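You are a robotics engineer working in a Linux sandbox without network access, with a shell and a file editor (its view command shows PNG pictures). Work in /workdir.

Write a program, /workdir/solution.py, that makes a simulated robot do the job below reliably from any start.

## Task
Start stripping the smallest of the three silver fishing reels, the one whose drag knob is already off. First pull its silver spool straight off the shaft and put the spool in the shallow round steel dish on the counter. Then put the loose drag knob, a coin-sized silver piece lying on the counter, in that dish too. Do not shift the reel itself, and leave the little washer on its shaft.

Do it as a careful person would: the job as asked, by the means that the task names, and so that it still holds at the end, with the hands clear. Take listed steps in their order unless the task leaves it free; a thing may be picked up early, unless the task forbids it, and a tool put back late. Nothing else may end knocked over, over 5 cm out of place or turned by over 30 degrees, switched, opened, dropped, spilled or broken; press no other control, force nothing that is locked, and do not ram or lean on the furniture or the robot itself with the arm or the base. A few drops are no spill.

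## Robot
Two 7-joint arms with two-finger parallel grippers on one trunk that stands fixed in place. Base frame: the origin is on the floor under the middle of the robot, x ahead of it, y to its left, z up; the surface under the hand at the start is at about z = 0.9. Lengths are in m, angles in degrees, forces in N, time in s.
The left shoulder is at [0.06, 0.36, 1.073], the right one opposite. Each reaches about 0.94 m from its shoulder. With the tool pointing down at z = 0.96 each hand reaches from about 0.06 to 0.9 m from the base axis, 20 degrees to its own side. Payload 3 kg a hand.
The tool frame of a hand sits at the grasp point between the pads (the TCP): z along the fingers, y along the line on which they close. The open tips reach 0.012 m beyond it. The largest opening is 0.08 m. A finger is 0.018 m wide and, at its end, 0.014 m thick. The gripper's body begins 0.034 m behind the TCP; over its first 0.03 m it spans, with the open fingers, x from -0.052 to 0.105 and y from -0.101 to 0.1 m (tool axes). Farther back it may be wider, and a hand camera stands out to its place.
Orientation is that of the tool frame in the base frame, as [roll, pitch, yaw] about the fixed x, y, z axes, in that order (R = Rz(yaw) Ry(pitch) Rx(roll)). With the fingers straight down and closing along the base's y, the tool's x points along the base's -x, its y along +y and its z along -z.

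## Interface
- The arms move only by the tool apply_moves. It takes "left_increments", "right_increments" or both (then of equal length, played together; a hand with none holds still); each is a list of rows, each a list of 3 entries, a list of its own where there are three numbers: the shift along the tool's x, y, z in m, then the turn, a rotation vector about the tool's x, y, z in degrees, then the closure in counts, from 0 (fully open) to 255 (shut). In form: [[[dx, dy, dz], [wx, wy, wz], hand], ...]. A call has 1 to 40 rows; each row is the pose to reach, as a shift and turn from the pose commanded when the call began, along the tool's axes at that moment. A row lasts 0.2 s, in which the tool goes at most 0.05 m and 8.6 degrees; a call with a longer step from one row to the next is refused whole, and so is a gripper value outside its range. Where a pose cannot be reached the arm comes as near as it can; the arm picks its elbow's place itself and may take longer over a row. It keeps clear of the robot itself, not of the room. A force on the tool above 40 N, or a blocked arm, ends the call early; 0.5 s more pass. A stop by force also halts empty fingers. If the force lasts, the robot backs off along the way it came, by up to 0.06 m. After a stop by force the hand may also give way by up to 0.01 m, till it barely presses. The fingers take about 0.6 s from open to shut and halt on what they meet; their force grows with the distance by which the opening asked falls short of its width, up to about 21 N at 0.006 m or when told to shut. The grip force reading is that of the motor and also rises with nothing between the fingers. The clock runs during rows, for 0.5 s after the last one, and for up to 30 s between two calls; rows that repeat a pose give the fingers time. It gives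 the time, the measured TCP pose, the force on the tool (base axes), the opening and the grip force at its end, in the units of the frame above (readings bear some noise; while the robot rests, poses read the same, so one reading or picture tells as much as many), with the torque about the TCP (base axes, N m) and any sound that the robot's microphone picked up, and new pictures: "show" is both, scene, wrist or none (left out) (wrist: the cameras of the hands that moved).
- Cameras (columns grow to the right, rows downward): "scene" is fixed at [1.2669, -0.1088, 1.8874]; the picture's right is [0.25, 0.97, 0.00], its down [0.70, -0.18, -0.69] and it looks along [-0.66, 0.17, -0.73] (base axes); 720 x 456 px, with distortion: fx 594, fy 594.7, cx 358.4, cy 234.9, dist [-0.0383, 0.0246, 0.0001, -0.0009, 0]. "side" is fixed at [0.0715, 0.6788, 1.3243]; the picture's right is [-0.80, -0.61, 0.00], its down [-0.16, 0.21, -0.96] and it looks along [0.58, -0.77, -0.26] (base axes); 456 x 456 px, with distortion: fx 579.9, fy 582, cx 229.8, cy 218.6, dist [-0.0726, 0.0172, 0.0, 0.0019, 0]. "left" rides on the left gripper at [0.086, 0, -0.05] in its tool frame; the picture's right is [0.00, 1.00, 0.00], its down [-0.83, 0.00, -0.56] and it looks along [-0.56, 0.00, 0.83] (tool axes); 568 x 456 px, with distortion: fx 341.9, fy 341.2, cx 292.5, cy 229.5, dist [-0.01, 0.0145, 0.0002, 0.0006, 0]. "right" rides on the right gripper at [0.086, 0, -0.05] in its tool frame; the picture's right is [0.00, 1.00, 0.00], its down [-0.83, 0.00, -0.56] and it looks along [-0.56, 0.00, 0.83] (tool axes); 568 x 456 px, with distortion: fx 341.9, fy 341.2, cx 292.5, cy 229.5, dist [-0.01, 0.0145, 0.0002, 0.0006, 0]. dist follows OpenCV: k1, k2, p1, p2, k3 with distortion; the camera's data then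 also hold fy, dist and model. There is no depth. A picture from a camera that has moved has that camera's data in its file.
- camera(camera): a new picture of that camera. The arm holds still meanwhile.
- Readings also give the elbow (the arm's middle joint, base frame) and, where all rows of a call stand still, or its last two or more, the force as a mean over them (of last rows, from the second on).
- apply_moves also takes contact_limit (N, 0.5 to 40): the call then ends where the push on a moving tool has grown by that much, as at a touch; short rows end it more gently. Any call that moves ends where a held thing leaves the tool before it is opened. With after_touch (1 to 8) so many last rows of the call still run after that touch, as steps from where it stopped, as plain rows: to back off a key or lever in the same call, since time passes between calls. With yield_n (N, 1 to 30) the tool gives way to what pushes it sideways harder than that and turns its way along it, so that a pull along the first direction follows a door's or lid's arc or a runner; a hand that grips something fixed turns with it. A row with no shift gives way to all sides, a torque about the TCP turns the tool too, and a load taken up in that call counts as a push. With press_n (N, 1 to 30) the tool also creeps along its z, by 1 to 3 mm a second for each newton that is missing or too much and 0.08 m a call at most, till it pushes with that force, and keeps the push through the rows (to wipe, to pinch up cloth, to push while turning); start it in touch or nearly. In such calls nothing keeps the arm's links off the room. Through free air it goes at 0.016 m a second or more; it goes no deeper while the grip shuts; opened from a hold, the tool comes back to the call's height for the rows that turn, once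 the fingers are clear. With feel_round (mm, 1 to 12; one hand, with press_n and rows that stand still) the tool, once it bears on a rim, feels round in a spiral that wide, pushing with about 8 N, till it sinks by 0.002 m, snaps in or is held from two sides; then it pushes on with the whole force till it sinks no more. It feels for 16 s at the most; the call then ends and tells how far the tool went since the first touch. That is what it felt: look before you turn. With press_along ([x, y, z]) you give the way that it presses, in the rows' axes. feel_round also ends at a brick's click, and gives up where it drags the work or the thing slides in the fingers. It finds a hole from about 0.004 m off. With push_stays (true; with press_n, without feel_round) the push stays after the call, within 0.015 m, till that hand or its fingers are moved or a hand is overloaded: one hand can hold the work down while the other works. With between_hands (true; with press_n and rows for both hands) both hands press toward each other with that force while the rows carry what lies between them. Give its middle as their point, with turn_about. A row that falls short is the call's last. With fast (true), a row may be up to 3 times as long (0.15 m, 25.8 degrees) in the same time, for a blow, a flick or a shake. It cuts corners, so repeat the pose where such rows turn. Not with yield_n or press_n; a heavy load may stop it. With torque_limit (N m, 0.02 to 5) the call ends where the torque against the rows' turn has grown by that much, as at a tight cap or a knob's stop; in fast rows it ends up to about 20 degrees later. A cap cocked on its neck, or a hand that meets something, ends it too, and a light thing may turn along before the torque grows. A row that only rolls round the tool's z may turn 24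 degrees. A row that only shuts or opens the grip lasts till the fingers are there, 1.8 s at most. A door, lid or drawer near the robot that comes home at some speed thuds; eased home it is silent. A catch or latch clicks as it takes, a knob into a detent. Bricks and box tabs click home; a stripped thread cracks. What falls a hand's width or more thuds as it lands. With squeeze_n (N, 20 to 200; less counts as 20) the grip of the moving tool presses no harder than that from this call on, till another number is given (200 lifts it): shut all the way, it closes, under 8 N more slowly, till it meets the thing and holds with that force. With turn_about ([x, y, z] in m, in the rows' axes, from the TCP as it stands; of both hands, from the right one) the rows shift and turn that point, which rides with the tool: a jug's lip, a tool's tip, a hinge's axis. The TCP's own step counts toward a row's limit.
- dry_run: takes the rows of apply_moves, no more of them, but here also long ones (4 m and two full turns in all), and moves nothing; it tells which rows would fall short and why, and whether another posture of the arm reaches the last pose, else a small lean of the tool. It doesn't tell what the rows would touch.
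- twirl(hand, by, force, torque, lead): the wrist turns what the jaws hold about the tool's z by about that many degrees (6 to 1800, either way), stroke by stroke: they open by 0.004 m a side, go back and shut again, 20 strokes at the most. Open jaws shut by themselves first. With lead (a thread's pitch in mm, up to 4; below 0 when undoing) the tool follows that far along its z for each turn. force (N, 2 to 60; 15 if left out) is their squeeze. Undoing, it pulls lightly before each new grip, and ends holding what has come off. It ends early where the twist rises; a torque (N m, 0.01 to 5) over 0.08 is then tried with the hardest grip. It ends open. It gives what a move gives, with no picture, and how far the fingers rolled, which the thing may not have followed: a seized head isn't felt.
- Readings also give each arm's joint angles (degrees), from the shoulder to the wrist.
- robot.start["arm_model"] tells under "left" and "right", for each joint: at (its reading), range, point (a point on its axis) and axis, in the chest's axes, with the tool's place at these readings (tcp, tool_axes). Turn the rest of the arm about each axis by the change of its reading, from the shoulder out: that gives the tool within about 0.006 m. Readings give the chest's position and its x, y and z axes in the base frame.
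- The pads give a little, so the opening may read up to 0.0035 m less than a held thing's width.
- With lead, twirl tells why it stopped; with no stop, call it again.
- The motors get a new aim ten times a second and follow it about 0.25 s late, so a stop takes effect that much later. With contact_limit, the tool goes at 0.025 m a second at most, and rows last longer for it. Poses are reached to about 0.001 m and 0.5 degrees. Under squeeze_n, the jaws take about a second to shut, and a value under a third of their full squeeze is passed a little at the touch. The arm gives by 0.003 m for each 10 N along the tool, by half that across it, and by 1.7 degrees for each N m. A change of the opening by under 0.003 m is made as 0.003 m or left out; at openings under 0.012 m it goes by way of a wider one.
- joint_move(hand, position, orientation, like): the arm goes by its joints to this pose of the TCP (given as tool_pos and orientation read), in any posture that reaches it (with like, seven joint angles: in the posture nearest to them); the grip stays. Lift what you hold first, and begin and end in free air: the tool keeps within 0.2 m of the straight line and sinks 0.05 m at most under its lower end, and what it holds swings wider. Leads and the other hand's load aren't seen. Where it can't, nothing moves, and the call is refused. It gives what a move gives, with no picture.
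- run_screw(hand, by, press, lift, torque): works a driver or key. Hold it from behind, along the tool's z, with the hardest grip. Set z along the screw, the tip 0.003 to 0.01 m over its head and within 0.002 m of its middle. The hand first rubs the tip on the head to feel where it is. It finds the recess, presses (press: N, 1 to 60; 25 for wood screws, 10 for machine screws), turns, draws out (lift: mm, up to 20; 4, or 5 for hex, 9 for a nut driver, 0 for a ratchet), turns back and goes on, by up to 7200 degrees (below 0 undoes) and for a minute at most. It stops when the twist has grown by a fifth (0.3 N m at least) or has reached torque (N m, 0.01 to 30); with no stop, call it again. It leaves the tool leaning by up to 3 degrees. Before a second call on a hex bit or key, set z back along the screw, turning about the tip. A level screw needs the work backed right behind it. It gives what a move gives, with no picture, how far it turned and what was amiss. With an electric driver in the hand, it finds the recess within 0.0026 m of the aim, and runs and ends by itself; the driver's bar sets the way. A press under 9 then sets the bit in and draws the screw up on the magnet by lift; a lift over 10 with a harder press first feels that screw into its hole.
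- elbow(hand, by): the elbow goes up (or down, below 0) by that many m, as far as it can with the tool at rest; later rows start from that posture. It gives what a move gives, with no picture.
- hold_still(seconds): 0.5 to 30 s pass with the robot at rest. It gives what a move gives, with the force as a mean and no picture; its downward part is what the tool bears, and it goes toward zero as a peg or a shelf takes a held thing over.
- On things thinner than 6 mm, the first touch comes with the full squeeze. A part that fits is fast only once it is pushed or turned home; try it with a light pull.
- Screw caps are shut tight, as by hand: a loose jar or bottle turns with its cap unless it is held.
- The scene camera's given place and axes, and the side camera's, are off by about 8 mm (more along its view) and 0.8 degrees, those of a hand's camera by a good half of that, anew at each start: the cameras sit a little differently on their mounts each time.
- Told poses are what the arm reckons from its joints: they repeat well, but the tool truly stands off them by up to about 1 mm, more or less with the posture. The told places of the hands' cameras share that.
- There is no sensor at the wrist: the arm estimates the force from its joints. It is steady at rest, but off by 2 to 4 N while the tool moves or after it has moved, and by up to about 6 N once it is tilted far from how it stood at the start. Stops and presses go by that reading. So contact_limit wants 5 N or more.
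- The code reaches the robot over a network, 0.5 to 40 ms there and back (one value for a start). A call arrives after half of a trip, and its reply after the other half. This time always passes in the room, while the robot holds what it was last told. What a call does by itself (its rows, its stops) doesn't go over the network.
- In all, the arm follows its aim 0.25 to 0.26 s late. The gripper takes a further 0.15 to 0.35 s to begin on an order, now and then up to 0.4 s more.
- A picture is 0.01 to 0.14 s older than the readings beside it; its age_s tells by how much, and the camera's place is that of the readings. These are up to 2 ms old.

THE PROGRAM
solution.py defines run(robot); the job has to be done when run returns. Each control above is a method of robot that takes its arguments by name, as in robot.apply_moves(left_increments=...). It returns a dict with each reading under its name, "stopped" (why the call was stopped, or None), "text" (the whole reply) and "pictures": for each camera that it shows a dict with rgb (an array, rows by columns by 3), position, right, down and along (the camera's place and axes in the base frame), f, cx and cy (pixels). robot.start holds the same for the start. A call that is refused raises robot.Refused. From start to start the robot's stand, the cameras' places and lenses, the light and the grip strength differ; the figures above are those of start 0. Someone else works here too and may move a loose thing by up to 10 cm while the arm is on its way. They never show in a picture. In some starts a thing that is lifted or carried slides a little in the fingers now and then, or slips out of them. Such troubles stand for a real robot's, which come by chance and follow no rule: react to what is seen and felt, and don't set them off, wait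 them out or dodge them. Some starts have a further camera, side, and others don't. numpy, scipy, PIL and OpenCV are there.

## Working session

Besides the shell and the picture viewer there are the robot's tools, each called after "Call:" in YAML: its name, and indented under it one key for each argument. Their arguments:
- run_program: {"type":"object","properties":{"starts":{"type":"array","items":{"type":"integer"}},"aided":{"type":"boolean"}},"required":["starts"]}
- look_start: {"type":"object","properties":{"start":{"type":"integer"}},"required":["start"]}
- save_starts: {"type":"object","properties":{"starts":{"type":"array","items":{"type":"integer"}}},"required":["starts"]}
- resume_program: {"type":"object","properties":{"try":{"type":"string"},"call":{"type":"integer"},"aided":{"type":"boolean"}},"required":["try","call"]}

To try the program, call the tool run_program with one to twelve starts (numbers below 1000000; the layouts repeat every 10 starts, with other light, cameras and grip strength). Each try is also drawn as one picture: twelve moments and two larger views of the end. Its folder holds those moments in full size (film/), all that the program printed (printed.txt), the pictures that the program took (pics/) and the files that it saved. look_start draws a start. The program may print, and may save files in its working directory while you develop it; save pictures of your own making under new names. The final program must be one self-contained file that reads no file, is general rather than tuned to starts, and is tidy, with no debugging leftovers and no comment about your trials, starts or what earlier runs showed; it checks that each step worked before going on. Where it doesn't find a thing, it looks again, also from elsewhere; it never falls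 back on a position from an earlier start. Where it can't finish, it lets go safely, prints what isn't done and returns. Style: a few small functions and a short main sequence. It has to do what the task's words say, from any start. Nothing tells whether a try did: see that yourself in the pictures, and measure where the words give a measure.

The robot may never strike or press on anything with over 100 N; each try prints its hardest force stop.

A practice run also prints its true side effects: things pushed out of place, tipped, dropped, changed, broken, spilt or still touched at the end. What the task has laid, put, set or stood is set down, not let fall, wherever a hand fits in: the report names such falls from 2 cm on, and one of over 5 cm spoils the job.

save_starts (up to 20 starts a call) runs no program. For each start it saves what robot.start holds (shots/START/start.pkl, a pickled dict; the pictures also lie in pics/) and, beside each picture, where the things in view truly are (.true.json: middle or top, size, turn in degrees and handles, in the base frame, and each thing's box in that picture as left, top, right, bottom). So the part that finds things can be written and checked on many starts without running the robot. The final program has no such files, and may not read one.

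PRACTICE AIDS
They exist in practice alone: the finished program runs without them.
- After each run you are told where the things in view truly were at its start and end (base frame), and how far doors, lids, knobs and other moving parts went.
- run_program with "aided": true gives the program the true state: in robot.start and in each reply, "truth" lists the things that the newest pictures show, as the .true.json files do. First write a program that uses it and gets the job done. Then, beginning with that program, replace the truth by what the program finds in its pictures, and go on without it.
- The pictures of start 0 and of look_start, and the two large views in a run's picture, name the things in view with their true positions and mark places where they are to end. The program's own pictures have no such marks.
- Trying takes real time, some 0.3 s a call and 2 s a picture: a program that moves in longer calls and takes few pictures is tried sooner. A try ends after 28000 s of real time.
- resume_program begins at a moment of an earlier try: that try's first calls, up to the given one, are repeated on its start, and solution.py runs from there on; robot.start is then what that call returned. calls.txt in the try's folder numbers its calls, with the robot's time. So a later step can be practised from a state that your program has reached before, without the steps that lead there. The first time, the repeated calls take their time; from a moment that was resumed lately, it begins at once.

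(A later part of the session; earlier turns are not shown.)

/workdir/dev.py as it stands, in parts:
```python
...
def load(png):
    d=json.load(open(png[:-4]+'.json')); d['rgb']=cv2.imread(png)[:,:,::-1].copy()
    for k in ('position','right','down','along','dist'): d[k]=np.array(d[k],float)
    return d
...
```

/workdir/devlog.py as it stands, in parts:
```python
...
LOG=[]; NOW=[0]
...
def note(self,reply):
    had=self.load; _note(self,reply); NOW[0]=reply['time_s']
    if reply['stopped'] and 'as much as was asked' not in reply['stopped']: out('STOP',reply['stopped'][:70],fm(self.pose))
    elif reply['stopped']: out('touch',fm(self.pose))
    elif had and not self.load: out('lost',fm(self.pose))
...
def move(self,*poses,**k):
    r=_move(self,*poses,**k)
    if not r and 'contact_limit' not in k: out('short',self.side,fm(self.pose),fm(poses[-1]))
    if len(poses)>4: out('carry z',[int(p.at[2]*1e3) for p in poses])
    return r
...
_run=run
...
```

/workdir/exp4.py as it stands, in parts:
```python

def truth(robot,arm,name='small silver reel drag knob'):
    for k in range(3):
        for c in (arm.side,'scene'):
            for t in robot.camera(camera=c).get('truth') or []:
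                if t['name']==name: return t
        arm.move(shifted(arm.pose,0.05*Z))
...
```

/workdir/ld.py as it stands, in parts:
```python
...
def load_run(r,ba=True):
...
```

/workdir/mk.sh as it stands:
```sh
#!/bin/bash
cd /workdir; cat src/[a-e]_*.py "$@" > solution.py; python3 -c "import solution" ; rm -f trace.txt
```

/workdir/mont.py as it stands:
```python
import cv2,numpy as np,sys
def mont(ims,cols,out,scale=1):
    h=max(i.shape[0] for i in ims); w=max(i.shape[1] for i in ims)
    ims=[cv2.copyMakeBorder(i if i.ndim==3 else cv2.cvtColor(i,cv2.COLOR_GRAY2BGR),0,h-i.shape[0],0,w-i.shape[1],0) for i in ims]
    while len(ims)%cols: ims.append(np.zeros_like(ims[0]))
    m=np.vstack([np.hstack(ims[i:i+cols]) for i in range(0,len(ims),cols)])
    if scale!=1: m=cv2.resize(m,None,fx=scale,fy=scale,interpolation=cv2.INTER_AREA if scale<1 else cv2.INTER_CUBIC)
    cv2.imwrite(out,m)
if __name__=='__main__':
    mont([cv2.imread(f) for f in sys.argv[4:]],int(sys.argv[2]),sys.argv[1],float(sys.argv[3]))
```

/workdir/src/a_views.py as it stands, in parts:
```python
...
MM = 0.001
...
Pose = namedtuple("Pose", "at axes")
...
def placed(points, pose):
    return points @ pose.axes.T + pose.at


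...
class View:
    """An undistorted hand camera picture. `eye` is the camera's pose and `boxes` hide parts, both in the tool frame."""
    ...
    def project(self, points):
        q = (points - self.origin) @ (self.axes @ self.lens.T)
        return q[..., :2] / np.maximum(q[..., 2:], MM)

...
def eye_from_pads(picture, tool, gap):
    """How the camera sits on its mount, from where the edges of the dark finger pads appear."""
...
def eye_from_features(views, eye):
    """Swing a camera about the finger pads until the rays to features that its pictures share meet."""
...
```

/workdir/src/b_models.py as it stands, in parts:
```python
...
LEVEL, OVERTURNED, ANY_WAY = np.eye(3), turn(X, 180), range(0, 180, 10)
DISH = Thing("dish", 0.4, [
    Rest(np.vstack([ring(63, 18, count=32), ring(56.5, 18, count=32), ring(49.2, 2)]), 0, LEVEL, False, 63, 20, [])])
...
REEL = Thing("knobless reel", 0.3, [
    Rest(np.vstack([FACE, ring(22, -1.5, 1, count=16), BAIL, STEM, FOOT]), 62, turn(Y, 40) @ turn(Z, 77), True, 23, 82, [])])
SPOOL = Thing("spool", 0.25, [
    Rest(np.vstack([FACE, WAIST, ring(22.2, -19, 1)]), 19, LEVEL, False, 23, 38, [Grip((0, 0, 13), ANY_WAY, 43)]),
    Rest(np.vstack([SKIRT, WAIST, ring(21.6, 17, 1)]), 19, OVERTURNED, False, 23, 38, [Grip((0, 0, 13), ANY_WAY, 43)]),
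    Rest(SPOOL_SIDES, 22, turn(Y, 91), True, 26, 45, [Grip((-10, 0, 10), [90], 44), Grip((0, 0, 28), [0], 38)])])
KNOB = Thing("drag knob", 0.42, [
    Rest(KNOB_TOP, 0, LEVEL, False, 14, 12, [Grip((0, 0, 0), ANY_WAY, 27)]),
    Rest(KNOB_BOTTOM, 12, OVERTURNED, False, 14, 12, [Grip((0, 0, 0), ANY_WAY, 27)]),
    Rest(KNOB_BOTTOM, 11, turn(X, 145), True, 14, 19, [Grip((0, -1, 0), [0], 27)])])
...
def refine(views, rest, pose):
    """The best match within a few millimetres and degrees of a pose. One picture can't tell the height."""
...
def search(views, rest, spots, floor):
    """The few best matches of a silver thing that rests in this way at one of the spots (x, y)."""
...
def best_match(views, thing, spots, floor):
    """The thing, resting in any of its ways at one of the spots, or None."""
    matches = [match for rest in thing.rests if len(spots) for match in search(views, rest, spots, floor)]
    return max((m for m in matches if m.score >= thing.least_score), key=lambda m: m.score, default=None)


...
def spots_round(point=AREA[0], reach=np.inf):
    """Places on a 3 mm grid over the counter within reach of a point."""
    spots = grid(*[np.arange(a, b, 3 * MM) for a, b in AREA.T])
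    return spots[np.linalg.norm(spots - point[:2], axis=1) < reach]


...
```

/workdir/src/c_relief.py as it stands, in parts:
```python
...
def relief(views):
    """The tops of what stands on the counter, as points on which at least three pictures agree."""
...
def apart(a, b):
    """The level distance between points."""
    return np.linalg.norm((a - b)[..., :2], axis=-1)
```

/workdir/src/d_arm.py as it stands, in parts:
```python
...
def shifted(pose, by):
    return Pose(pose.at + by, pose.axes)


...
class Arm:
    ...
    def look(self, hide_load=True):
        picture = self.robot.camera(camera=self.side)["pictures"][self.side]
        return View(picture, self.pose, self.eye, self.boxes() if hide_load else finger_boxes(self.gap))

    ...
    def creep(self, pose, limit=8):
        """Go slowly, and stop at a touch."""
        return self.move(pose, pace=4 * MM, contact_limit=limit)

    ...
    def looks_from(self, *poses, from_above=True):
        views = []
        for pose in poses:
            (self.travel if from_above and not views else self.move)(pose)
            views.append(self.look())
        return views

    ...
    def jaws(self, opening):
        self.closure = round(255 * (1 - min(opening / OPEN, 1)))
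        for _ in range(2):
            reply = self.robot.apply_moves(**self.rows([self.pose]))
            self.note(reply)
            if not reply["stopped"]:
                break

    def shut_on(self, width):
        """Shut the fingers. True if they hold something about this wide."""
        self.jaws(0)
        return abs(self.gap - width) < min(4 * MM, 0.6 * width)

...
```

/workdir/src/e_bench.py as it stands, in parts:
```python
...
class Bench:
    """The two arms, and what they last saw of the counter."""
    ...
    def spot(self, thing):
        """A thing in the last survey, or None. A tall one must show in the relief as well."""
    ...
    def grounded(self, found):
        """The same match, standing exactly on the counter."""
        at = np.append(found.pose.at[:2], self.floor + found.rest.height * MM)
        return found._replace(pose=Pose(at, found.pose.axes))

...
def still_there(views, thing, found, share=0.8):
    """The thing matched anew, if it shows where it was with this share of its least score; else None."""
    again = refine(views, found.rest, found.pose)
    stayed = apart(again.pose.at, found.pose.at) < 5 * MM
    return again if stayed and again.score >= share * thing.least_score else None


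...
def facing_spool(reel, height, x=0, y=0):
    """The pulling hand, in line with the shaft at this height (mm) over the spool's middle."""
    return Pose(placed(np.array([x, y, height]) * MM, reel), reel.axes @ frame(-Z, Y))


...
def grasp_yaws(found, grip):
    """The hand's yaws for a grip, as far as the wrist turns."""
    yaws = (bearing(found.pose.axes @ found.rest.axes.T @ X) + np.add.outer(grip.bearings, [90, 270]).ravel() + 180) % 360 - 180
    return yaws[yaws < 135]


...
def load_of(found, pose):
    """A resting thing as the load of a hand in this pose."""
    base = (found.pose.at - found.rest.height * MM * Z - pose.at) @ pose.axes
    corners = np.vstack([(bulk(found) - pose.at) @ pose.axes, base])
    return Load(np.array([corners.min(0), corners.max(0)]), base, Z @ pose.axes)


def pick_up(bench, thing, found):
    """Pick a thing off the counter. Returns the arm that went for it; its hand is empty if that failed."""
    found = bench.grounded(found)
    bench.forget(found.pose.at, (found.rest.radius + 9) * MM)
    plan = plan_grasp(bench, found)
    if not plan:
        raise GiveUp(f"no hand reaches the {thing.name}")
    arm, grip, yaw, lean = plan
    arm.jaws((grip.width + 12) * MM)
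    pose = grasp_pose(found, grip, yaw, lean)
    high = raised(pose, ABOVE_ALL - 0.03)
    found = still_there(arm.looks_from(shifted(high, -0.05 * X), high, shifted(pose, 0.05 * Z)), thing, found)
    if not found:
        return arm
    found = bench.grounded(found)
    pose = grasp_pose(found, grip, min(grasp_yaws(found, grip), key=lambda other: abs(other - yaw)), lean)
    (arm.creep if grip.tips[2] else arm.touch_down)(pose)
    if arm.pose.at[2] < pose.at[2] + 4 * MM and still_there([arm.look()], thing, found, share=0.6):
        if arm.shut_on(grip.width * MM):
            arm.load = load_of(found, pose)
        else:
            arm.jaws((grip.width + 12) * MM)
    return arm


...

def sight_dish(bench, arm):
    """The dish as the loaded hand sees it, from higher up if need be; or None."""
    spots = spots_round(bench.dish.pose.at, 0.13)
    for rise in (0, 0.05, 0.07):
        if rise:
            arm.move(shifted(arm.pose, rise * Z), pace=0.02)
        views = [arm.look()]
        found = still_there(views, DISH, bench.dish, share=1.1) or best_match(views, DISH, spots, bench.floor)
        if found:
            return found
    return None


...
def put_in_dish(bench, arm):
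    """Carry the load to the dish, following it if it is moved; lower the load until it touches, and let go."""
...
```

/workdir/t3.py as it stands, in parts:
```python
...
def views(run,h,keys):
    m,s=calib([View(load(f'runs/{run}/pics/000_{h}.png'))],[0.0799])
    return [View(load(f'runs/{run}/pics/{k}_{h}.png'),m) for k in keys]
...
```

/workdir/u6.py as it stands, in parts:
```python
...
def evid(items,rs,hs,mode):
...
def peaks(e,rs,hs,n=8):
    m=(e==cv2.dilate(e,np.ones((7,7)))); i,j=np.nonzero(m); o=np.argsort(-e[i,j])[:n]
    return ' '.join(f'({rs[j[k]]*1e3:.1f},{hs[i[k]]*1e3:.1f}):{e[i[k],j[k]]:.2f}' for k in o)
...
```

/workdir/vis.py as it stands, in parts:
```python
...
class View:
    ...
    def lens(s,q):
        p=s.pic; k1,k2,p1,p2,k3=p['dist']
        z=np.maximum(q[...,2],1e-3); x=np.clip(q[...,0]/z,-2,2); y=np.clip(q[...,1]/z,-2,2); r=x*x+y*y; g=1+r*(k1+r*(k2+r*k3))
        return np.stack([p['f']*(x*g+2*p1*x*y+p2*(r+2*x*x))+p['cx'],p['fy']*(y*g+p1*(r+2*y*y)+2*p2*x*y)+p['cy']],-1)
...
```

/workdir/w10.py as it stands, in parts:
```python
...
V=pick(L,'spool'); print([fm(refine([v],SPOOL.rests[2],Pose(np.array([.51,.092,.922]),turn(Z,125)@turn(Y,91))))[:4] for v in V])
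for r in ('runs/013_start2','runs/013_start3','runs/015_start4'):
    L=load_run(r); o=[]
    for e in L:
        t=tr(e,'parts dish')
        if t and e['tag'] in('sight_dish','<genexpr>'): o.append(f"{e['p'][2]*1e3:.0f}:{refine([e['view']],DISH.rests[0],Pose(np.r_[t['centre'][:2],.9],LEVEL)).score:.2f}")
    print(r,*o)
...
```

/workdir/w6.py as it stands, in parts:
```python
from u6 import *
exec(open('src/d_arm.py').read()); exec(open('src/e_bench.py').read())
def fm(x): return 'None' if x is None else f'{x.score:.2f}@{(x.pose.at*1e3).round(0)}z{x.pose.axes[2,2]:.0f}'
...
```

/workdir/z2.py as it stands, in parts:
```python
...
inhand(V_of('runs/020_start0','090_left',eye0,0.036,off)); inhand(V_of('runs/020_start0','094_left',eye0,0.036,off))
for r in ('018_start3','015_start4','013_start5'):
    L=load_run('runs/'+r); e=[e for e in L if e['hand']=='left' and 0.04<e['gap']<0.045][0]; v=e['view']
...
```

```bash
cd /workdir && grep "knob\|shut r" runs/018_start3/trace.txt | cut -c1-100; cat > z3.py <<'E'
from ld import *
ims=[]
for r in ['018_start3','021_start0','021_start4','021_start7']:
    L=load_run('runs/'+r); E=[e for e in L if e['tag']=='pick_up']
    for e in E:
        t=[t for t in e['all'] if t['name']=='small silver reel drag knob']
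        v=e['view']
        if not t: print(r,int(e['t']),'no truth'); continue
        p=Pose(np.r_[t[0]['centre'][:2],0.9],LEVEL); f=refine([v],KNOB.rests[0],p)
        print(r,int(e['t']),p.at*1e3,f'{f.score:.2f}',(f.pose.at-p.at)*1e3,'dist',int(np.linalg.norm(v.origin-p.at)*1e3))
        c=v.project(p.at); d=np.linalg.norm(v.origin-p.at); h=int(v.lens[0,0]*0.024/d)
        im=cv2.getRectSubPix(v.rgb[...,::-1].copy(),(2*h,2*h),tuple(map(float,c))); im=cv2.resize(im,(200,200),interpolation=cv2.INTER_CUBIC)
        cv2.putText(im,f'{f.score:.2f}',(2,14),0,0.5,(0,255,0)); ims.append(im)
mont(ims,8,'v/a.png',1)
E
python3 z3.py
```

```text
50 best_match knobless reel 20 0.45@[671.1  80.6 960.8]az94 
77 still_there knobless reel 3 0.52@[671.4  80.3 961.3]az95 
82 still_there knobless reel 4 0.50@[671.3  80.4 961.4]az95 
85 still_there knobless reel 1 0.46@[671.3  80.7 961.4]az95 
86 shut right 0.002 [600.3  72.5 945.5]y-83
169 best_match drag knob 20 0.61@[707.9 -15.2 898.4]z1 
206 still_there drag knob 3 0.39@[707.2 -15.4 901.1]z1 
211 still_there drag knob 1 None 0.24@[713.5 -17.2 899.4]z1
211 pick_up drag knob right 
265 best_match drag knob 20 0.65@[765.4 -12.  899.1]z1 
303 still_there drag knob 3 0.55@[765.5 -12.2 899.4]z1 
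308 still_there drag knob 1 0.26@[763.9 -10.3 899.4]z1 
310 shut right 0.0258 [768.9 -11.9 914.1]y-0
310 pick_up drag knob right 
372 best_match drag knob 20 0.64@[ 403.5 -111.6  899.4]z1 
018_start3 203 [707. -15. 900.] 0.66 [ 0.24 -0.22  0.  ] dist 238
018_start3 204 [707. -15. 900.] 0.46 [1.07 0.3  0.  ] dist 228
018_start3 206 [763. -12. 900.] 0.64 [-4.07 -0.04  0.  ] dist 161
018_start3 211 [765. -11. 900.] 0.39 [-1.87 -1.42  0.  ] dist 132
018_start3 300 [765. -11. 900.] 0.71 [-0.8  -0.79  0.  ] dist 238
018_start3 301 [765. -11. 900.] 0.56 [ 0.29 -1.14  0.  ] dist 213
018_start3 303 [765. -11. 900.] 0.43 [-0.62 -1.03  0.  ] dist 131
018_start3 308 [765. -11. 900.] 0.27 [-1.99  0.73  0.  ] dist 103
021_start0 207 [707. -15. 900.] 0.55 [-0.52  0.17  0.  ] dist 231
021_start0 208 [707. -15. 900.] 0.67 [0.05 0.91 0.  ] dist 227
021_start0 209 [752.  14. 900.] 0.46 [-1.5  -1.73  0.  ] dist 162
021_start0 214 [756.  16. 900.] 0.31 [-3.39 -1.13  0.  ] dist 134
021_start0 304 [756.  16. 900.] 0.48 [-0.15  0.03  0.  ] dist 223
021_start0 305 [756.  16. 900.] 0.59 [-0.4  -1.45  0.  ] dist 228
021_start0 306 [756.  16. 900.] 0.38 [-1.2  -1.27  0.  ] dist 208
021_start0 392 [756.  16. 900.] 0.47 [-0.72 -0.44  0.  ] dist 233
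021_start0 394 [756.  16. 900.] 0.48 [-0.05 -1.    0.  ] dist 233
021_start0 395 [756.  16. 900.] 0.52 [-0.54 -0.57  0.  ] dist 146
021_start0 400 [756.  16. 900.] 0.56 [-0.29 -0.96  0.  ] dist 106
021_start4 207 [757.  35. 900.] 0.46 [0.54 0.24 0.  ] dist 221
021_start4 208 [757.  35. 900.] 0.29 [1.46 0.32 0.  ] dist 212
021_start4 210 [757.  35. 900.] 0.47 [0.28 0.19 0.  ] dist 126
021_start4 215 [757.  35. 900.] 0.42 [ 0.41 -0.31  0.  ] dist 93
021_start7 213 [757.  35. 900.] 0.50 [0.45 0.61 0.  ] dist 229
021_start7 214 [757.  35. 900.] 0.50 [0.13 0.01 0.  ] dist 225
021_start7 215 [757.  35. 900.] 0.50 [ 0.92 -0.07  0.  ] dist 139
021_start7 220 [757.  35. 900.] 0.43 [-0.08 -0.49  0.  ] dist 105
```

View /workdir/v/a.png

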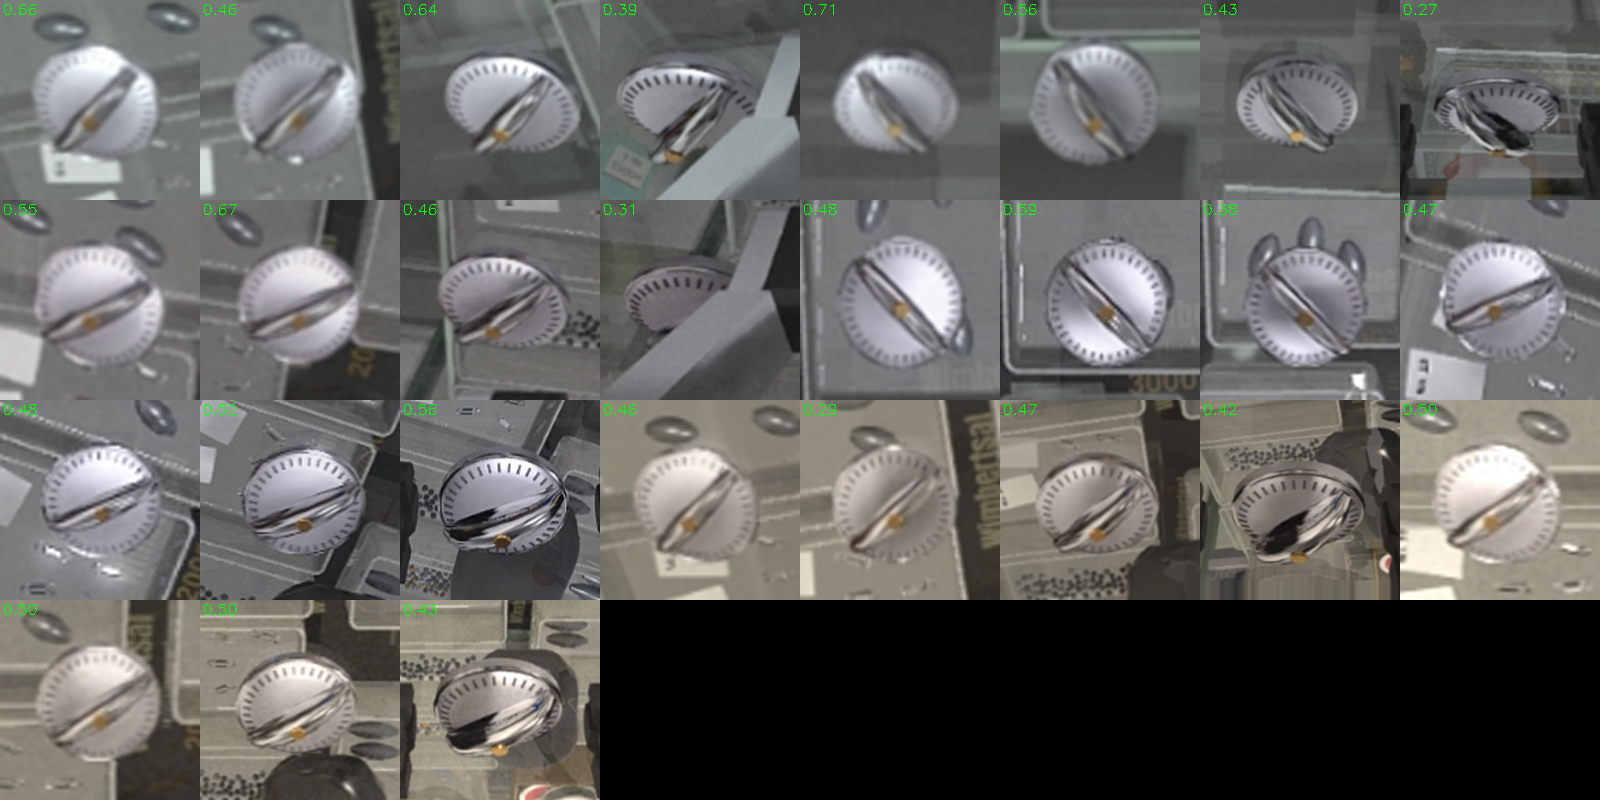

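```bash
cd /workdir && cat > z4.py <<'E'
from ld import *
ims=[]; items=[]
for r in ['018_start3','015_start4','021_start0','021_start4','021_start7','021_start3','013_start2','013_start5','013_start9']:
    L=load_run('runs/'+r); E=[e for e in L if e['tag'] in('sight_dish','<genexpr>')]
    o=[]
    for e in E:
        t=[t for t in e['all'] if t['name']=='parts dish']
        v=e['view']
        if not t: continue
        p=Pose(np.r_[t[0]['centre'][:2],0.9],LEVEL); f=refine([v],DISH.rests[0],p); items.append((v,p))
        s=f'{f.score:.2f}'
        if e['tag']=='sight_dish':
            sp=spots_round(p.at,0.13); sp=sp[np.linalg.norm(sp-p.at[:2],axis=1)>0.016]
            m=[m for m in search([v],DISH.rests[0],sp,0.9) if apart(m.pose.at,p.at)>0.012]
            s+='(%.2f)'%max([x.score for x in m],default=0)
            im=v.rgb[...,::-1].copy()
            for q in v.project(placed(DISH.rests[0].outline[:,0],f.pose)): cv2.circle(im,tuple(q.round().astype(int)),1,(0,255,0),-1)
            cv2.putText(im,s,(2,24),0,0.8,(0,255,0)); ims.append(im)
        o.append(s+str(((f.pose.at-p.at)*1e3)[:2].round(0)))
    print(r,*o)
mont(ims[:12],4,'v/a.png',0.8)
pickle.dump([(dict(),p) for v,p in items],open('/tmp/x.pkl','wb'))
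from u6 import evid,plot,peaks
rs=np.arange(38,70,0.25)*1e-3; hs=np.arange(-2,26,0.25)*1e-3
for mode in('top','side','far'):
    e=evid(items,rs,hs,mode); print(mode,peaks(e,rs,hs))
E
python3 z4.py
```

```text
018_start3 0.44(0.18)[-0.  1.] 0.44[-0.  1.] 0.45[-0.  0.] 0.57(0.18)[0. 0.] 0.51[0. 0.] 0.43[0. 0.]
015_start4 0.52(0.24)[-0.  1.] 0.53[0. 1.] 0.55[0. 1.]
021_start0 0.66(0.27)[-0.  0.] 0.65[-0.  0.] 0.65[-0.  1.] 0.44(0.23)[-0. -0.] 0.44[ 0. -0.] 0.45[0. 0.]
021_start4 0.41(0.24)[0. 0.] 0.40[-0.  1.] 0.38[0. 1.] 0.50(0.25)[-0.  0.] 0.53[-0.  0.] 0.59[-0.  0.]
021_start7 0.64(0.30)[-0.  0.] 0.63[-0.  0.] 0.62[-0.  0.] 0.47(0.28)[0. 1.] 0.41[0. 1.] 0.36[0. 0.]
021_start3 0.62(0.29)[-0.  0.] 0.65[-0.  0.] 0.64[0. 0.] 0.50(0.34)[1. 1.] 0.44[0. 0.] 0.41[0. 0.]
013_start2 0.61(0.25)[0. 0.] 0.61[-0.  1.] 0.63[-0.  0.] 0.58[-0.  0.] 0.62(0.21)[0. 1.] 0.45[0. 1.] 0.41[0. 0.] 0.34[0. 1.] 0.60(0.23)[0. 1.] 0.45[0. 0.] 0.43[0. 1.] 0.34[0. 1.]
013_start5 0.50(0.27)[ 0. -0.] 0.51[ 0. -0.] 0.53[ 0. -0.] 0.54[ 0. -0.] 0.52(0.23)[0. 1.] 0.46[0. 0.] 0.44[-0.  0.] 0.33[0. 1.] 0.54(0.23)[-0.  1.] 0.46[0. 1.] 0.43[0. 1.] 0.30[0. 0.]
013_start9 0.62(0.25)[-0.  1.] 0.61[-1.  1.] 0.57[-0.  1.] 0.53[-0.  1.] 0.58(0.26)[1. 0.] 0.59[1. 0.] 0.58[1. 0.] 0.56[ 1. -0.]
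top (63.2,19.0):0.54 (62.2,17.2):0.54 (62.8,20.8):0.53 (61.2,21.2):0.51 (56.2,18.0):0.51 (59.8,19.0):0.48 (49.5,2.5):0.43 (50.0,0.8):0.42
side (62.8,18.0):0.61 (63.2,19.0):0.61 (56.2,17.8):0.59 (62.8,20.5):0.57 (61.2,21.2):0.55 (59.8,18.8):0.50 (49.5,0.0):0.48 (49.5,2.5):0.43
far (48.2,3.8):0.46 (61.8,21.5):0.44 (62.0,17.0):0.44 (59.8,19.0):0.43 (64.5,19.0):0.43 (60.0,20.5):0.39 (57.2,21.8):0.38 (67.0,16.0):0.38
```

View /workdir/v/a.png

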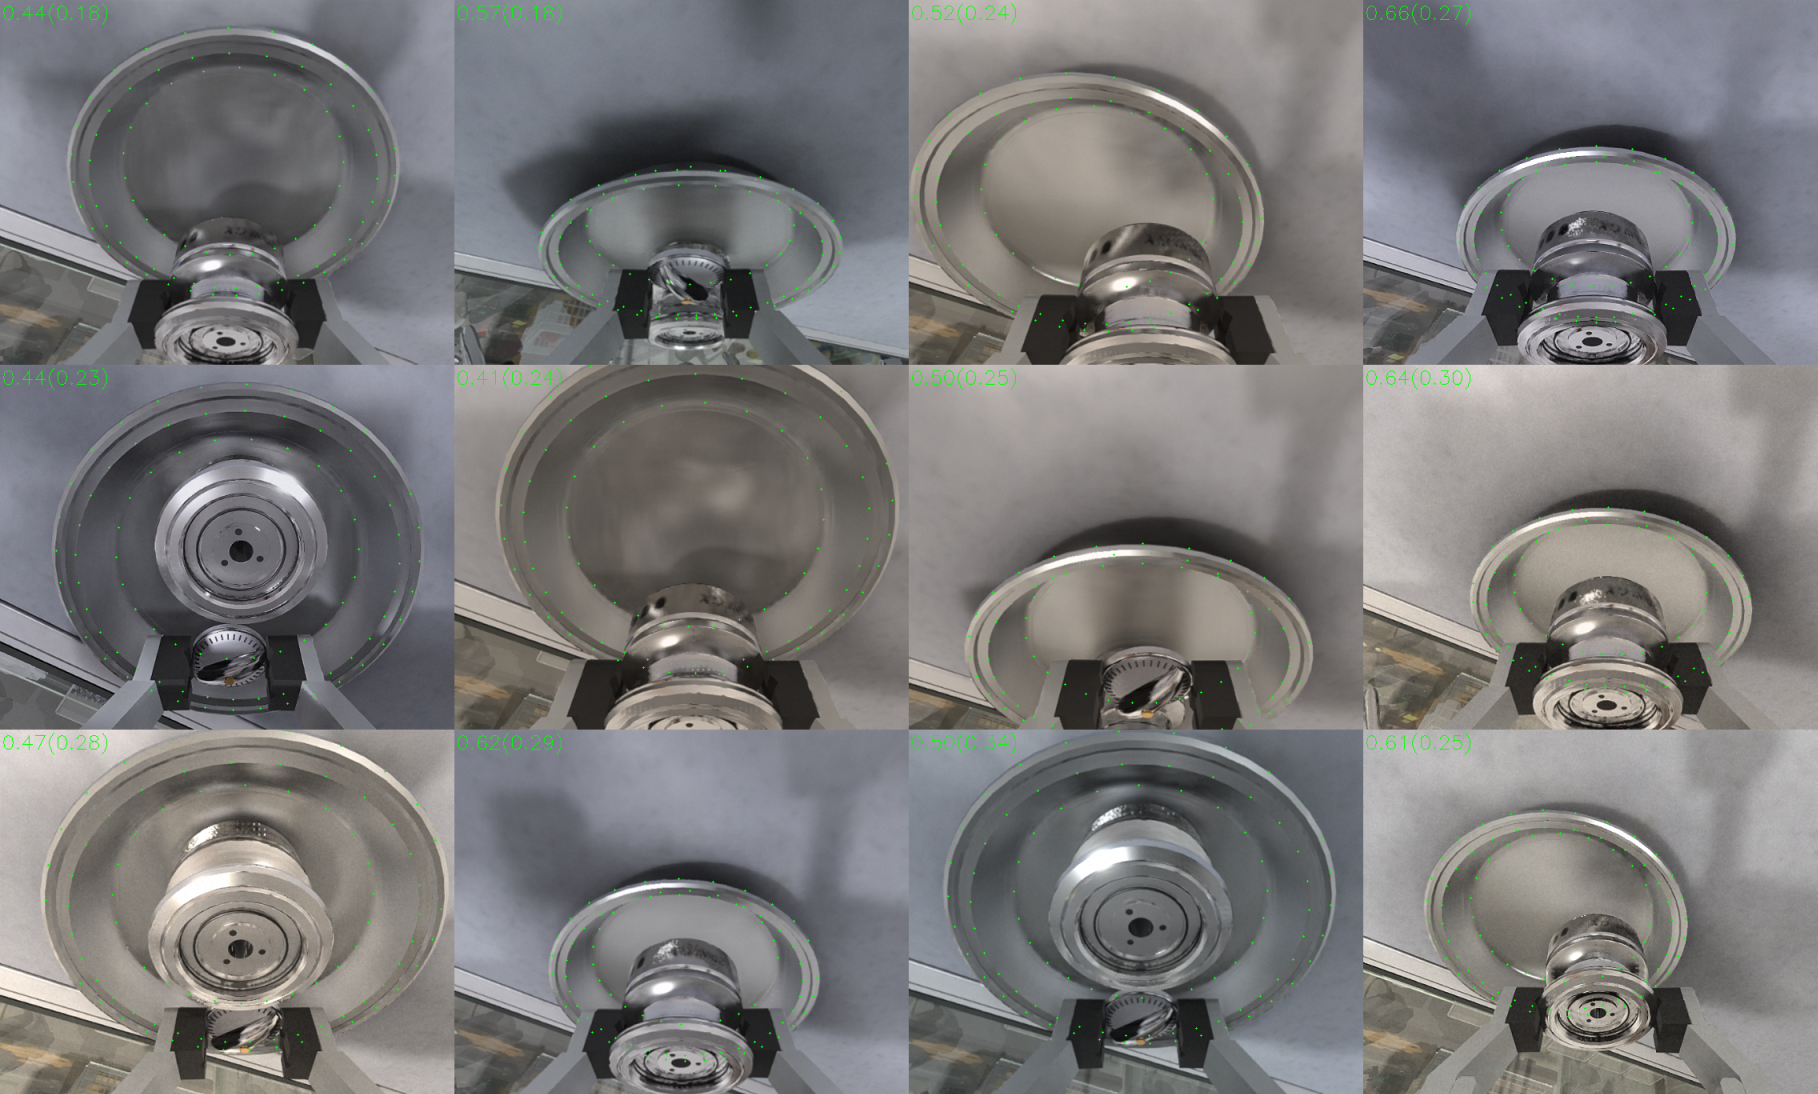

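```bash
cd /workdir && python3 - <<'E'
def sub(f,a,b):
    s=open(f).read(); assert s.count(a)==1,(f,a,s.count(a)); open(f,'w').write(s.replace(a,b))
sub('src/e_bench.py','''    found = still_there(arm.looks_from(shifted(high, -0.05 * X), high, shifted(pose, 0.05 * Z)), thing, found)
    if not found:
        return arm
''','''    views = arm.looks_from(shifted(high, -0.05 * X), high, shifted(pose, 0.05 * Z))
    found = still_there(views, thing, found, share=0.7)
    if not (found and still_there(views[-1:], thing, found, share=0.7)):
        return arm
''')
sub('src/e_bench.py','''    if arm.pose.at[2] < pose.at[2] + 4 * MM and still_there([arm.look()], thing, found, share=0.6):
        if arm.shut_on(grip.width * MM):
            arm.load = load_of(found, pose)
        else:
            arm.jaws((grip.width + 12) * MM)
''','''    if arm.pose.at[2] < pose.at[2] + 4 * MM and arm.shut_on(grip.width * MM):
        arm.load = load_of(found, pose)
    else:
        arm.move(shifted(arm.pose, 3 * MM * Z))
        arm.jaws((grip.width + 12) * MM)
''')
sub('src/e_bench.py','return yaws[yaws < 135]','return yaws[(yaws > -150) & (yaws < 135)]')
E
cat > shim.py <<'E'

def resumed_bench(robot, run, closures):
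    L=pickle.load(open('/workdir/runs/'+run+'/log.pkl','rb'))
    st=robot.start; pics=dict(st.get('pictures') or {})
    def init(self,robot,side):
        self.robot,self.side=robot,side; self.sign=1 if side=='left' else -1; self.closure=closures[side]; self.load=None; self.note(robot.start)
        e=[e for e in L if e['hand']==side][0]; self.eye=eye_from_pads(e['pic'],Pose(e['p'],e['R']),e['gap'])
    Arm.__init__=init
    b=Bench(robot); b.views=[]
    for arm in b.arms:
        V=[View(e['pic'],Pose(e['p'],e['R']),arm.eye,e['boxes']) for e in L if e['hand']==arm.side and e['tag']=='survey'][:10]
        arm.eye=eye_from_features(V,arm.eye); b.views+=V
    b.surveys=1; b.tops=relief(b.views); b.dish=b.grounded(best_match(b.views,DISH,spots_round(),b.floor))
    LOG.extend(e for e in L[:22])
    return b
def with_bench(b):
    globals()['Bench']=lambda robot:b
E
cat > exp5.py <<'E'

_run2=run
def run(robot):
    b=resumed_bench(robot,'018_start4',dict(left=255,right=255)); with_bench(b)
    reel=b.spot(REEL).pose; reel=Pose(np.array([719.9,130.9,961.7])*MM,reel.axes)
    b.tops=np.vstack([b.tops,placed(REEL.rests[0].outline[:,0],reel)])
    globals()['take_hold_of_reel']=lambda bench:(b.arms[0],b.arms[1],reel)
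    globals()['fill_dish']=lambda bench,things,arm:put_in_dish(bench,arm)
    _run(robot)
E
./mk.sh devlog.py shim.py exp5.py; cat runs/019_start4/calls.txt | tail -14
```

```text
71 92.1 s apply_moves
72 93.2 s apply_moves
73 94.1 s apply_moves
74 95.0 s apply_moves
75 96.0 s apply_moves
76 96.9 s apply_moves
77 97.8 s apply_moves
78 98.9 s apply_moves
79 99.8 s apply_moves
80 100.8 s apply_moves
81 102.3 s apply_moves
82 103.8 s apply_moves
83 105.3 s apply_moves
84 106.8 s apply_moves
```

Call:
resume_program:
  try: "019_start4"
  call: 79
  aided: true

```text
start 4: the program ran to its end; ended at 141 s after 11 calls; force stops 0; side effects: small silver reel spool was let fall 4 cm into its place; picture: runs/022_start4/film.png
truly, at the start (base frame, m): small silver reel middle [0.694, 0.114, 0.938], turned -103.0 degrees; small silver reel spool middle [0.722, 0.131, 0.962], turned -103.0 degrees; parts dish middle [0.473, -0.05, 0.911], turned -90.0 degrees; small silver reel drag knob middle [0.757, 0.035, 0.906], turned -90.0 degrees; medium silver reel drag knob middle [0.773, -0.131, 0.99], turned -129.0 degrees; crumpled tissue middle [0.665, -0.222, 0.912], its own corners [[0.686, -0.151, 0.911], [0.731, -0.171, 0.914], [0.639, -0.288, 0.9], [0.619, -0.294, 0.91]], 20% lying open; medium silver reel spool middle [0.766, -0.146, 0.97], turned -129.0 degrees; large silver reel bail middle [0.748, -0.29, 0.996], turned to -0.0 degrees (shut 0.0, open 118.0); medium silver reel rotor middle [0.761, -0.159, 0.953], turned to -0.0 degrees (shut 0.0, open 360.0); large silver reel drag knob middle [0.777, -0.266, 1.005], turned -115.0 degrees; medium silver reel bail middle [0.788, -0.158, 0.979], turned to -0.0 degrees (shut 0.0, open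 118.0); bronze reel bail middle [0.701, 0.398, 1.0], turned to -0.0 degrees (shut 0.0, open 118.0); bronze reel drag knob middle [0.678, 0.428, 1.002], turned -93.0 degrees; medium silver reel middle [0.73, -0.149, 0.943], turned -129.0 degrees; bronze reel spool middle [0.682, 0.41, 0.98], turned -93.0 degrees; large silver reel spool middle [0.775, -0.285, 0.982], turned -115.0 degrees
truly, at the end (base frame, m): small silver reel middle [0.693, 0.113, 0.938], turned -104.0 degrees; small silver reel spool middle [0.682, 0.187, 0.921], turned 127.0 degrees; parts dish middle [0.473, -0.05, 0.911], turned -90.0 degrees; small silver reel drag knob middle [0.757, 0.035, 0.906], turned -90.0 degrees; bronze reel drag knob middle [0.678, 0.428, 1.002], turned -93.0 degrees; bronze reel spool middle [0.682, 0.41, 0.98], turned -93.0 degrees; bronze reel bail middle [0.701, 0.398, 1.0], turned to -0.0 degrees (shut 0.0, open 118.0); bronze reel rotor middle [0.686, 0.394, 0.96], turned to -0.0 degrees (shut 0.0, open 360.0); bronze reel middle [0.648, 0.382, 0.949], turned -93.0 degrees; bronze reel anti-reverse switch middle [0.714, 0.378, 0.944], turned to -22.0 degrees (shut -22.0, open 22.0); bronze reel crank middle [0.688, 0.417, 0.917], turned to -0.0 degrees (shut 0.0, open 360.0); large silver reel bail middle [0.748, -0.29, 0.996], turned to -0.0 degrees (shut 0.0, open 118.0); bronze reel grip middle [0.691, 0.471, 0.917], turned to 0.0 degrees (shut 0.0, open 360.0); crumpled tissue middle [0.665, -0.222, 0.912], its own corners [[0.686, -0.151, 0.911], [0.731, -0.171, 0.914], [0.639, -0.288, 0.9], [0.619, -0.294, 0.91]], 20% lying open; pen middle [0.71, -0.41, 0.904], turned -145.0 degrees; large silver reel drag knob middle [0.777, -0.266, 1.005], turned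 -115.0 degrees
truly, parts that move: large silver reel bail turns from 0 (shut) to 118 (open) degrees: -0 at the start, -0 to -0 on the way, -0 at the end; medium silver reel rotor turns from 0 (shut) to 360 (open) degrees: -0 at the start, -0 to -0 on the way, -0 at the end; medium silver reel bail turns from 0 (shut) to 118 (open) degrees: -0 at the start, -0 to -0 on the way, -0 at the end; bronze reel bail turns from 0 (shut) to 118 (open) degrees: -0 at the start, -0 to -0 on the way, -0 at the end; small silver reel bail turns from 0 (shut) to 118 (open) degrees: -0 at the start, -0 to -0 on the way, -0 at the end; small silver reel rotor turns from 0 (shut) to 360 (open) degrees: 1.3 at the start, 1.3 to 5.8 on the way, 2.4 at the end; small silver reel anti-reverse switch turns from -22 (shut) to 22 (open) degrees: -22 at the start, -22 to -22 on the way, -22 at the end; small silver reel crank turns from 0 (shut) to 360 (open) degrees: 0.2 at the start, 0.2 to 1.1 on the way, 0.5 at the end
```

```bash
cd /workdir && cat runs/022_start4/trace.txt; tail -12 runs/022_start4/calls.txt; python3 mont.py v/a.png 3 1 runs/022_start4/pics/*_left.png runs/022_start4/film/0[0123]*.png
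```

```text
100 best_match dish 20 0.62@[473.2 -49.8 896.8]z1 
100 best_match knobless reel 20 0.44@[721.7 131.9 961.2]az94 
125 spool_on_shaft None 
79 99.7 s apply_moves
80 123.2 s apply_moves
81 124.3 s apply_moves
82 124.3 s camera
83 125.4 s apply_moves
84 125.4 s camera
85 128.4 s apply_moves
86 129.9 s apply_moves
87 134.2 s apply_moves
88 135.8 s apply_moves
89 139.5 s apply_moves
90 140.8 s apply_moves
```

View /workdir/v/a.png

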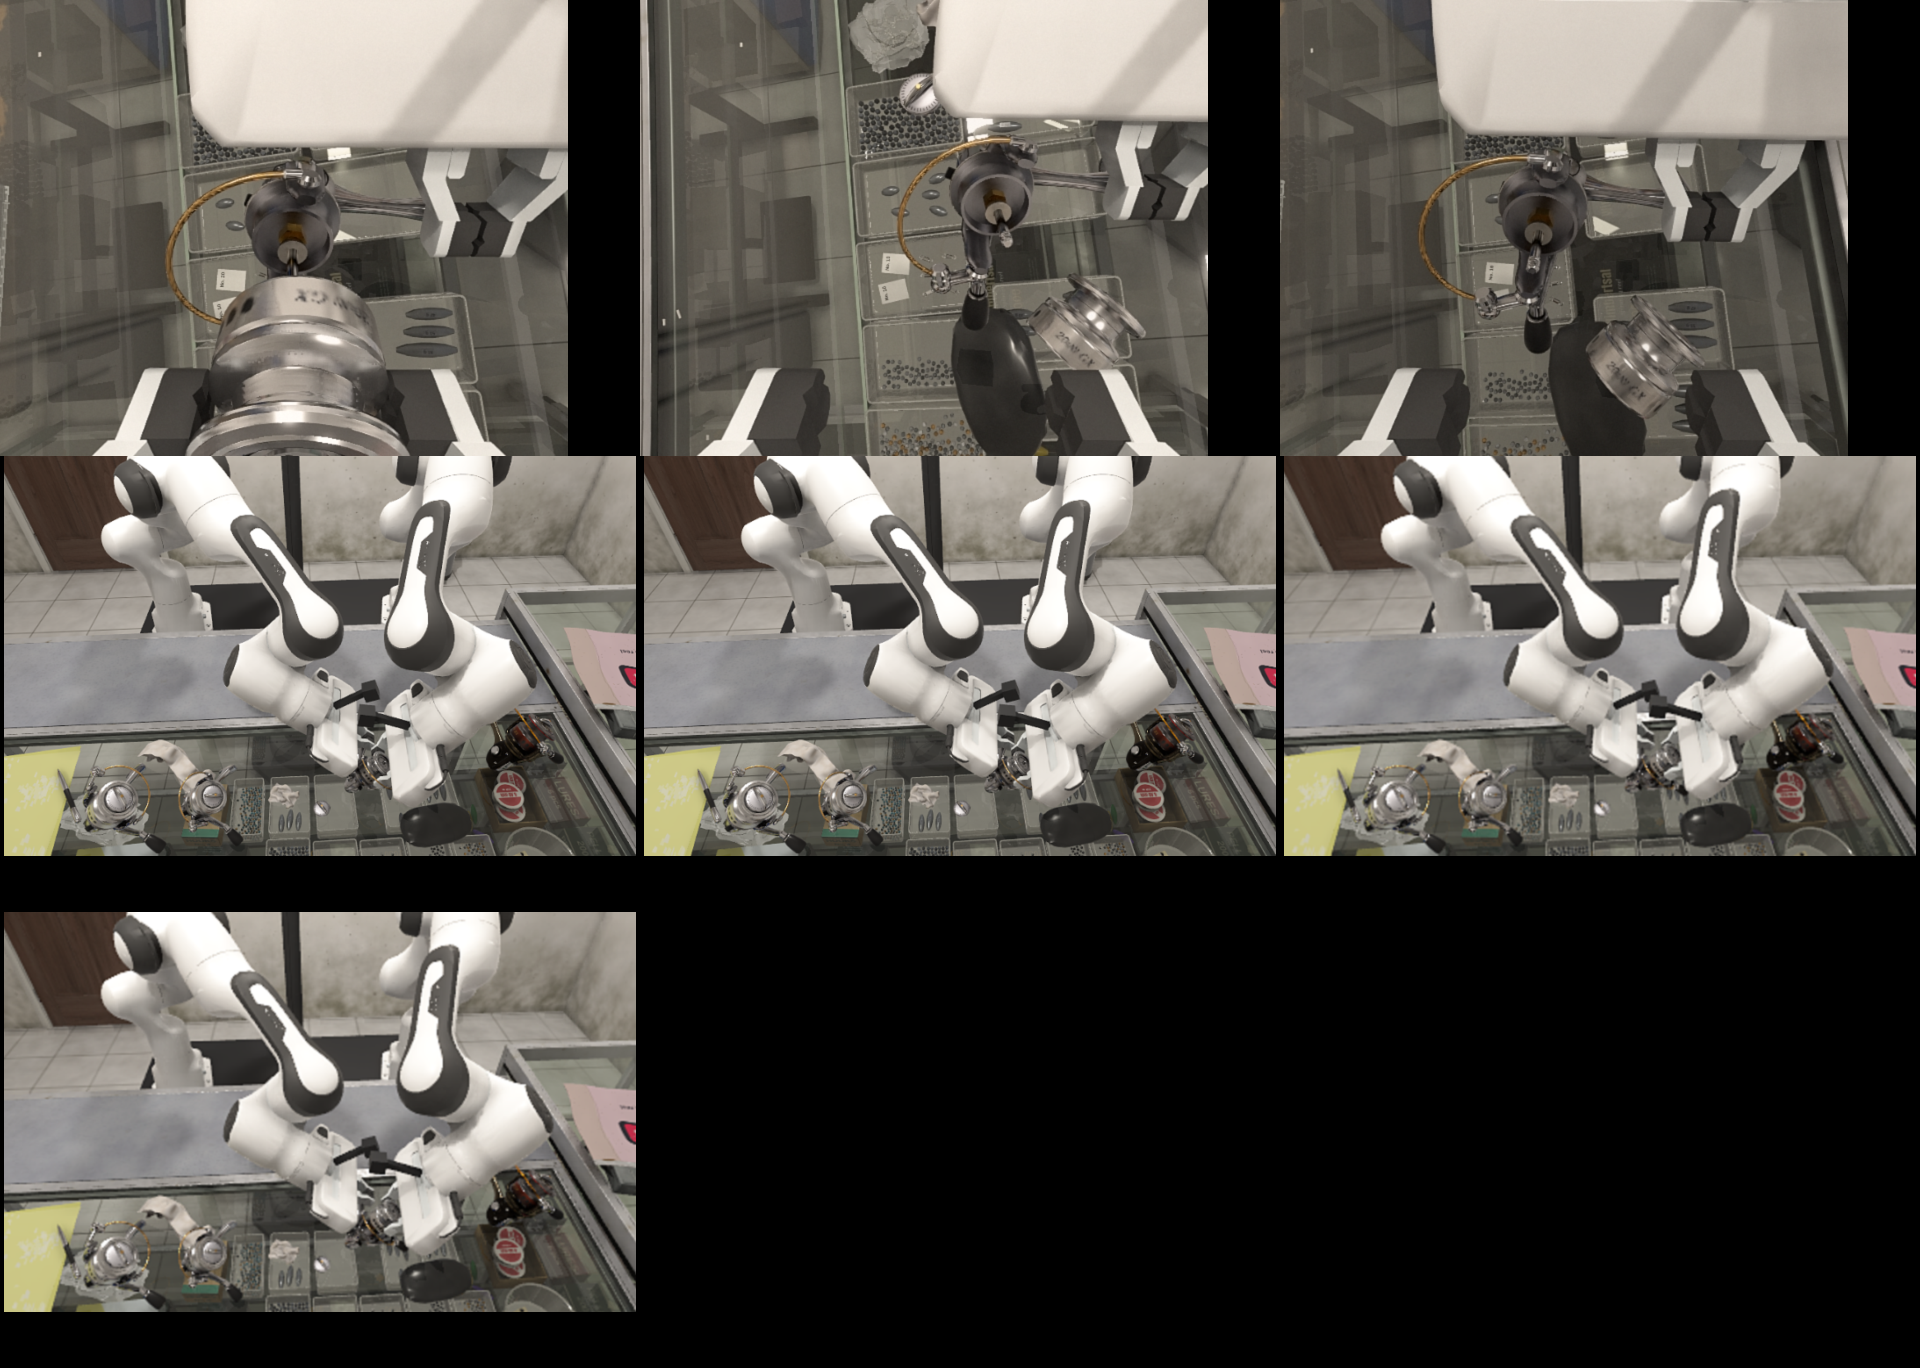

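```bash
cd /workdir && cat > exp5.py <<'E'

def run(robot):
    b=resumed_bench(robot,'018_start4',dict(left=255,right=255)); with_bench(b)
    reel=b.spot(REEL).pose; reel=Pose(np.array([719.9,130.9,961.7])*MM,reel.axes)
    b.tops=np.vstack([b.tops,placed(REEL.rests[0].outline[:,0],reel)])
    globals()['take_hold_of_reel']=lambda bench:(b.arms[0],b.arms[1],reel)
    fd=fill_dish
    globals()['fill_dish']=lambda bench,things,arm:fd(bench,[SPOOL],arm)
    b.arms[0].creep(facing_spool(reel,DROP),limit=20); b.arms[0].jaws(56*MM)
    try: _run(robot)
    finally: pickle.dump(LOG,open('log.pkl','wb'))
E
echo "DROP=52" > par.py; ./mk.sh devlog.py shim.py exp5.py par.py
```

```text
(no output)
```

Call:
resume_program:
  try: "018_start4"
  call: 71
  aided: true

```text
start 4: the program ran to its end; ended at 315 s after 125 calls; force stops 0; side effects: none; picture: runs/023_start4/film.png
truly, at the start (base frame, m): small silver reel middle [0.694, 0.114, 0.938], turned -103.0 degrees; small silver reel spool middle [0.722, 0.131, 0.962], turned -103.0 degrees; parts dish middle [0.473, -0.05, 0.911], turned -90.0 degrees; small silver reel drag knob middle [0.757, 0.035, 0.906], turned -90.0 degrees; medium silver reel drag knob middle [0.773, -0.131, 0.99], turned -129.0 degrees; crumpled tissue middle [0.665, -0.222, 0.912], its own corners [[0.686, -0.151, 0.911], [0.731, -0.171, 0.914], [0.639, -0.288, 0.9], [0.619, -0.294, 0.91]], 20% lying open; medium silver reel spool middle [0.766, -0.146, 0.97], turned -129.0 degrees; large silver reel bail middle [0.748, -0.29, 0.996], turned to -0.0 degrees (shut 0.0, open 118.0); medium silver reel rotor middle [0.761, -0.159, 0.953], turned to -0.0 degrees (shut 0.0, open 360.0); large silver reel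 drag knob middle [0.777, -0.266, 1.005], turned -115.0 degrees; medium silver reel bail middle [0.788, -0.158, 0.979], turned to -0.0 degrees (shut 0.0, open 118.0); bronze reel bail middle [0.701, 0.398, 1.0], turned to -0.0 degrees (shut 0.0, open 118.0); bronze reel drag knob middle [0.678, 0.428, 1.002], turned -93.0 degrees; medium silver reel middle [0.73, -0.149, 0.943], turned -129.0 degrees; bronze reel spool middle [0.682, 0.41, 0.98], turned -93.0 degrees; large silver reel spool middle [0.775, -0.285, 0.982], turned -115.0 degrees
truly, at the end (base frame, m): small silver reel middle [0.693, 0.113, 0.938], turned -104.0 degrees; small silver reel spool middle [0.463, -0.032, 0.923], turned 7.0 degrees; parts dish middle [0.473, -0.05, 0.911], turned -90.0 degrees; small silver reel drag knob middle [0.757, 0.035, 0.906], turned -90.0 degrees; bronze reel drag knob middle [0.678, 0.428, 1.002], turned -93.0 degrees; bronze reel spool middle [0.682, 0.41, 0.98], turned -93.0 degrees; bronze reel bail middle [0.701, 0.398, 1.0], turned to -0.0 degrees (shut 0.0, open 118.0); bronze reel rotor middle [0.686, 0.394, 0.96], turned to -0.0 degrees (shut 0.0, open 360.0); bronze reel middle [0.648, 0.382, 0.949], turned -93.0 degrees; bronze reel anti-reverse switch middle [0.714, 0.378, 0.944], turned to -22.0 degrees (shut -22.0, open 22.0); bronze reel crank middle [0.688, 0.417, 0.917], turned to -0.0 degrees (shut 0.0, open 360.0); large silver reel bail middle [0.748, -0.29, 0.996], turned to -0.0 degrees (shut 0.0, open 118.0); bronze reel grip middle [0.691, 0.471, 0.917], turned to 0.0 degrees (shut 0.0, open 360.0); crumpled tissue middle [0.665, -0.222, 0.912], its own corners [[0.686, -0.151, 0.911], [0.731, -0.171, 0.914], [0.639, -0.288, 0.9], [0.619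, -0.294, 0.91]], 20% lying open; pen middle [0.71, -0.41, 0.904], turned -145.0 degrees; large silver reel drag knob middle [0.777, -0.266, 1.005], turned -115.0 degrees
truly, parts that move: large silver reel bail turns from 0 (shut) to 118 (open) degrees: -0 at the start, -0 to -0 on the way, -0 at the end; medium silver reel rotor turns from 0 (shut) to 360 (open) degrees: -0 at the start, -0 to -0 on the way, -0 at the end; medium silver reel bail turns from 0 (shut) to 118 (open) degrees: -0 at the start, -0 to -0 on the way, -0 at the end; bronze reel bail turns from 0 (shut) to 118 (open) degrees: -0 at the start, -0 to -0 on the way, -0 at the end; small silver reel bail turns from 0 (shut) to 118 (open) degrees: -0 at the start, -0 to -0 on the way, -0 at the end; small silver reel rotor turns from 0 (shut) to 360 (open) degrees: 1.3 at the start, 1.3 to 9.3 on the way, 7.9 at the end; small silver reel anti-reverse switch turns from -22 (shut) to 22 (open) degrees: -22 at the start, -22 to -22 on the way, -22 at the end; small silver reel crank turns from 0 (shut) to 360 (open) degrees: 0.2 at the start, 0.2 to 1.8 on the way, 1.5 at the end
```

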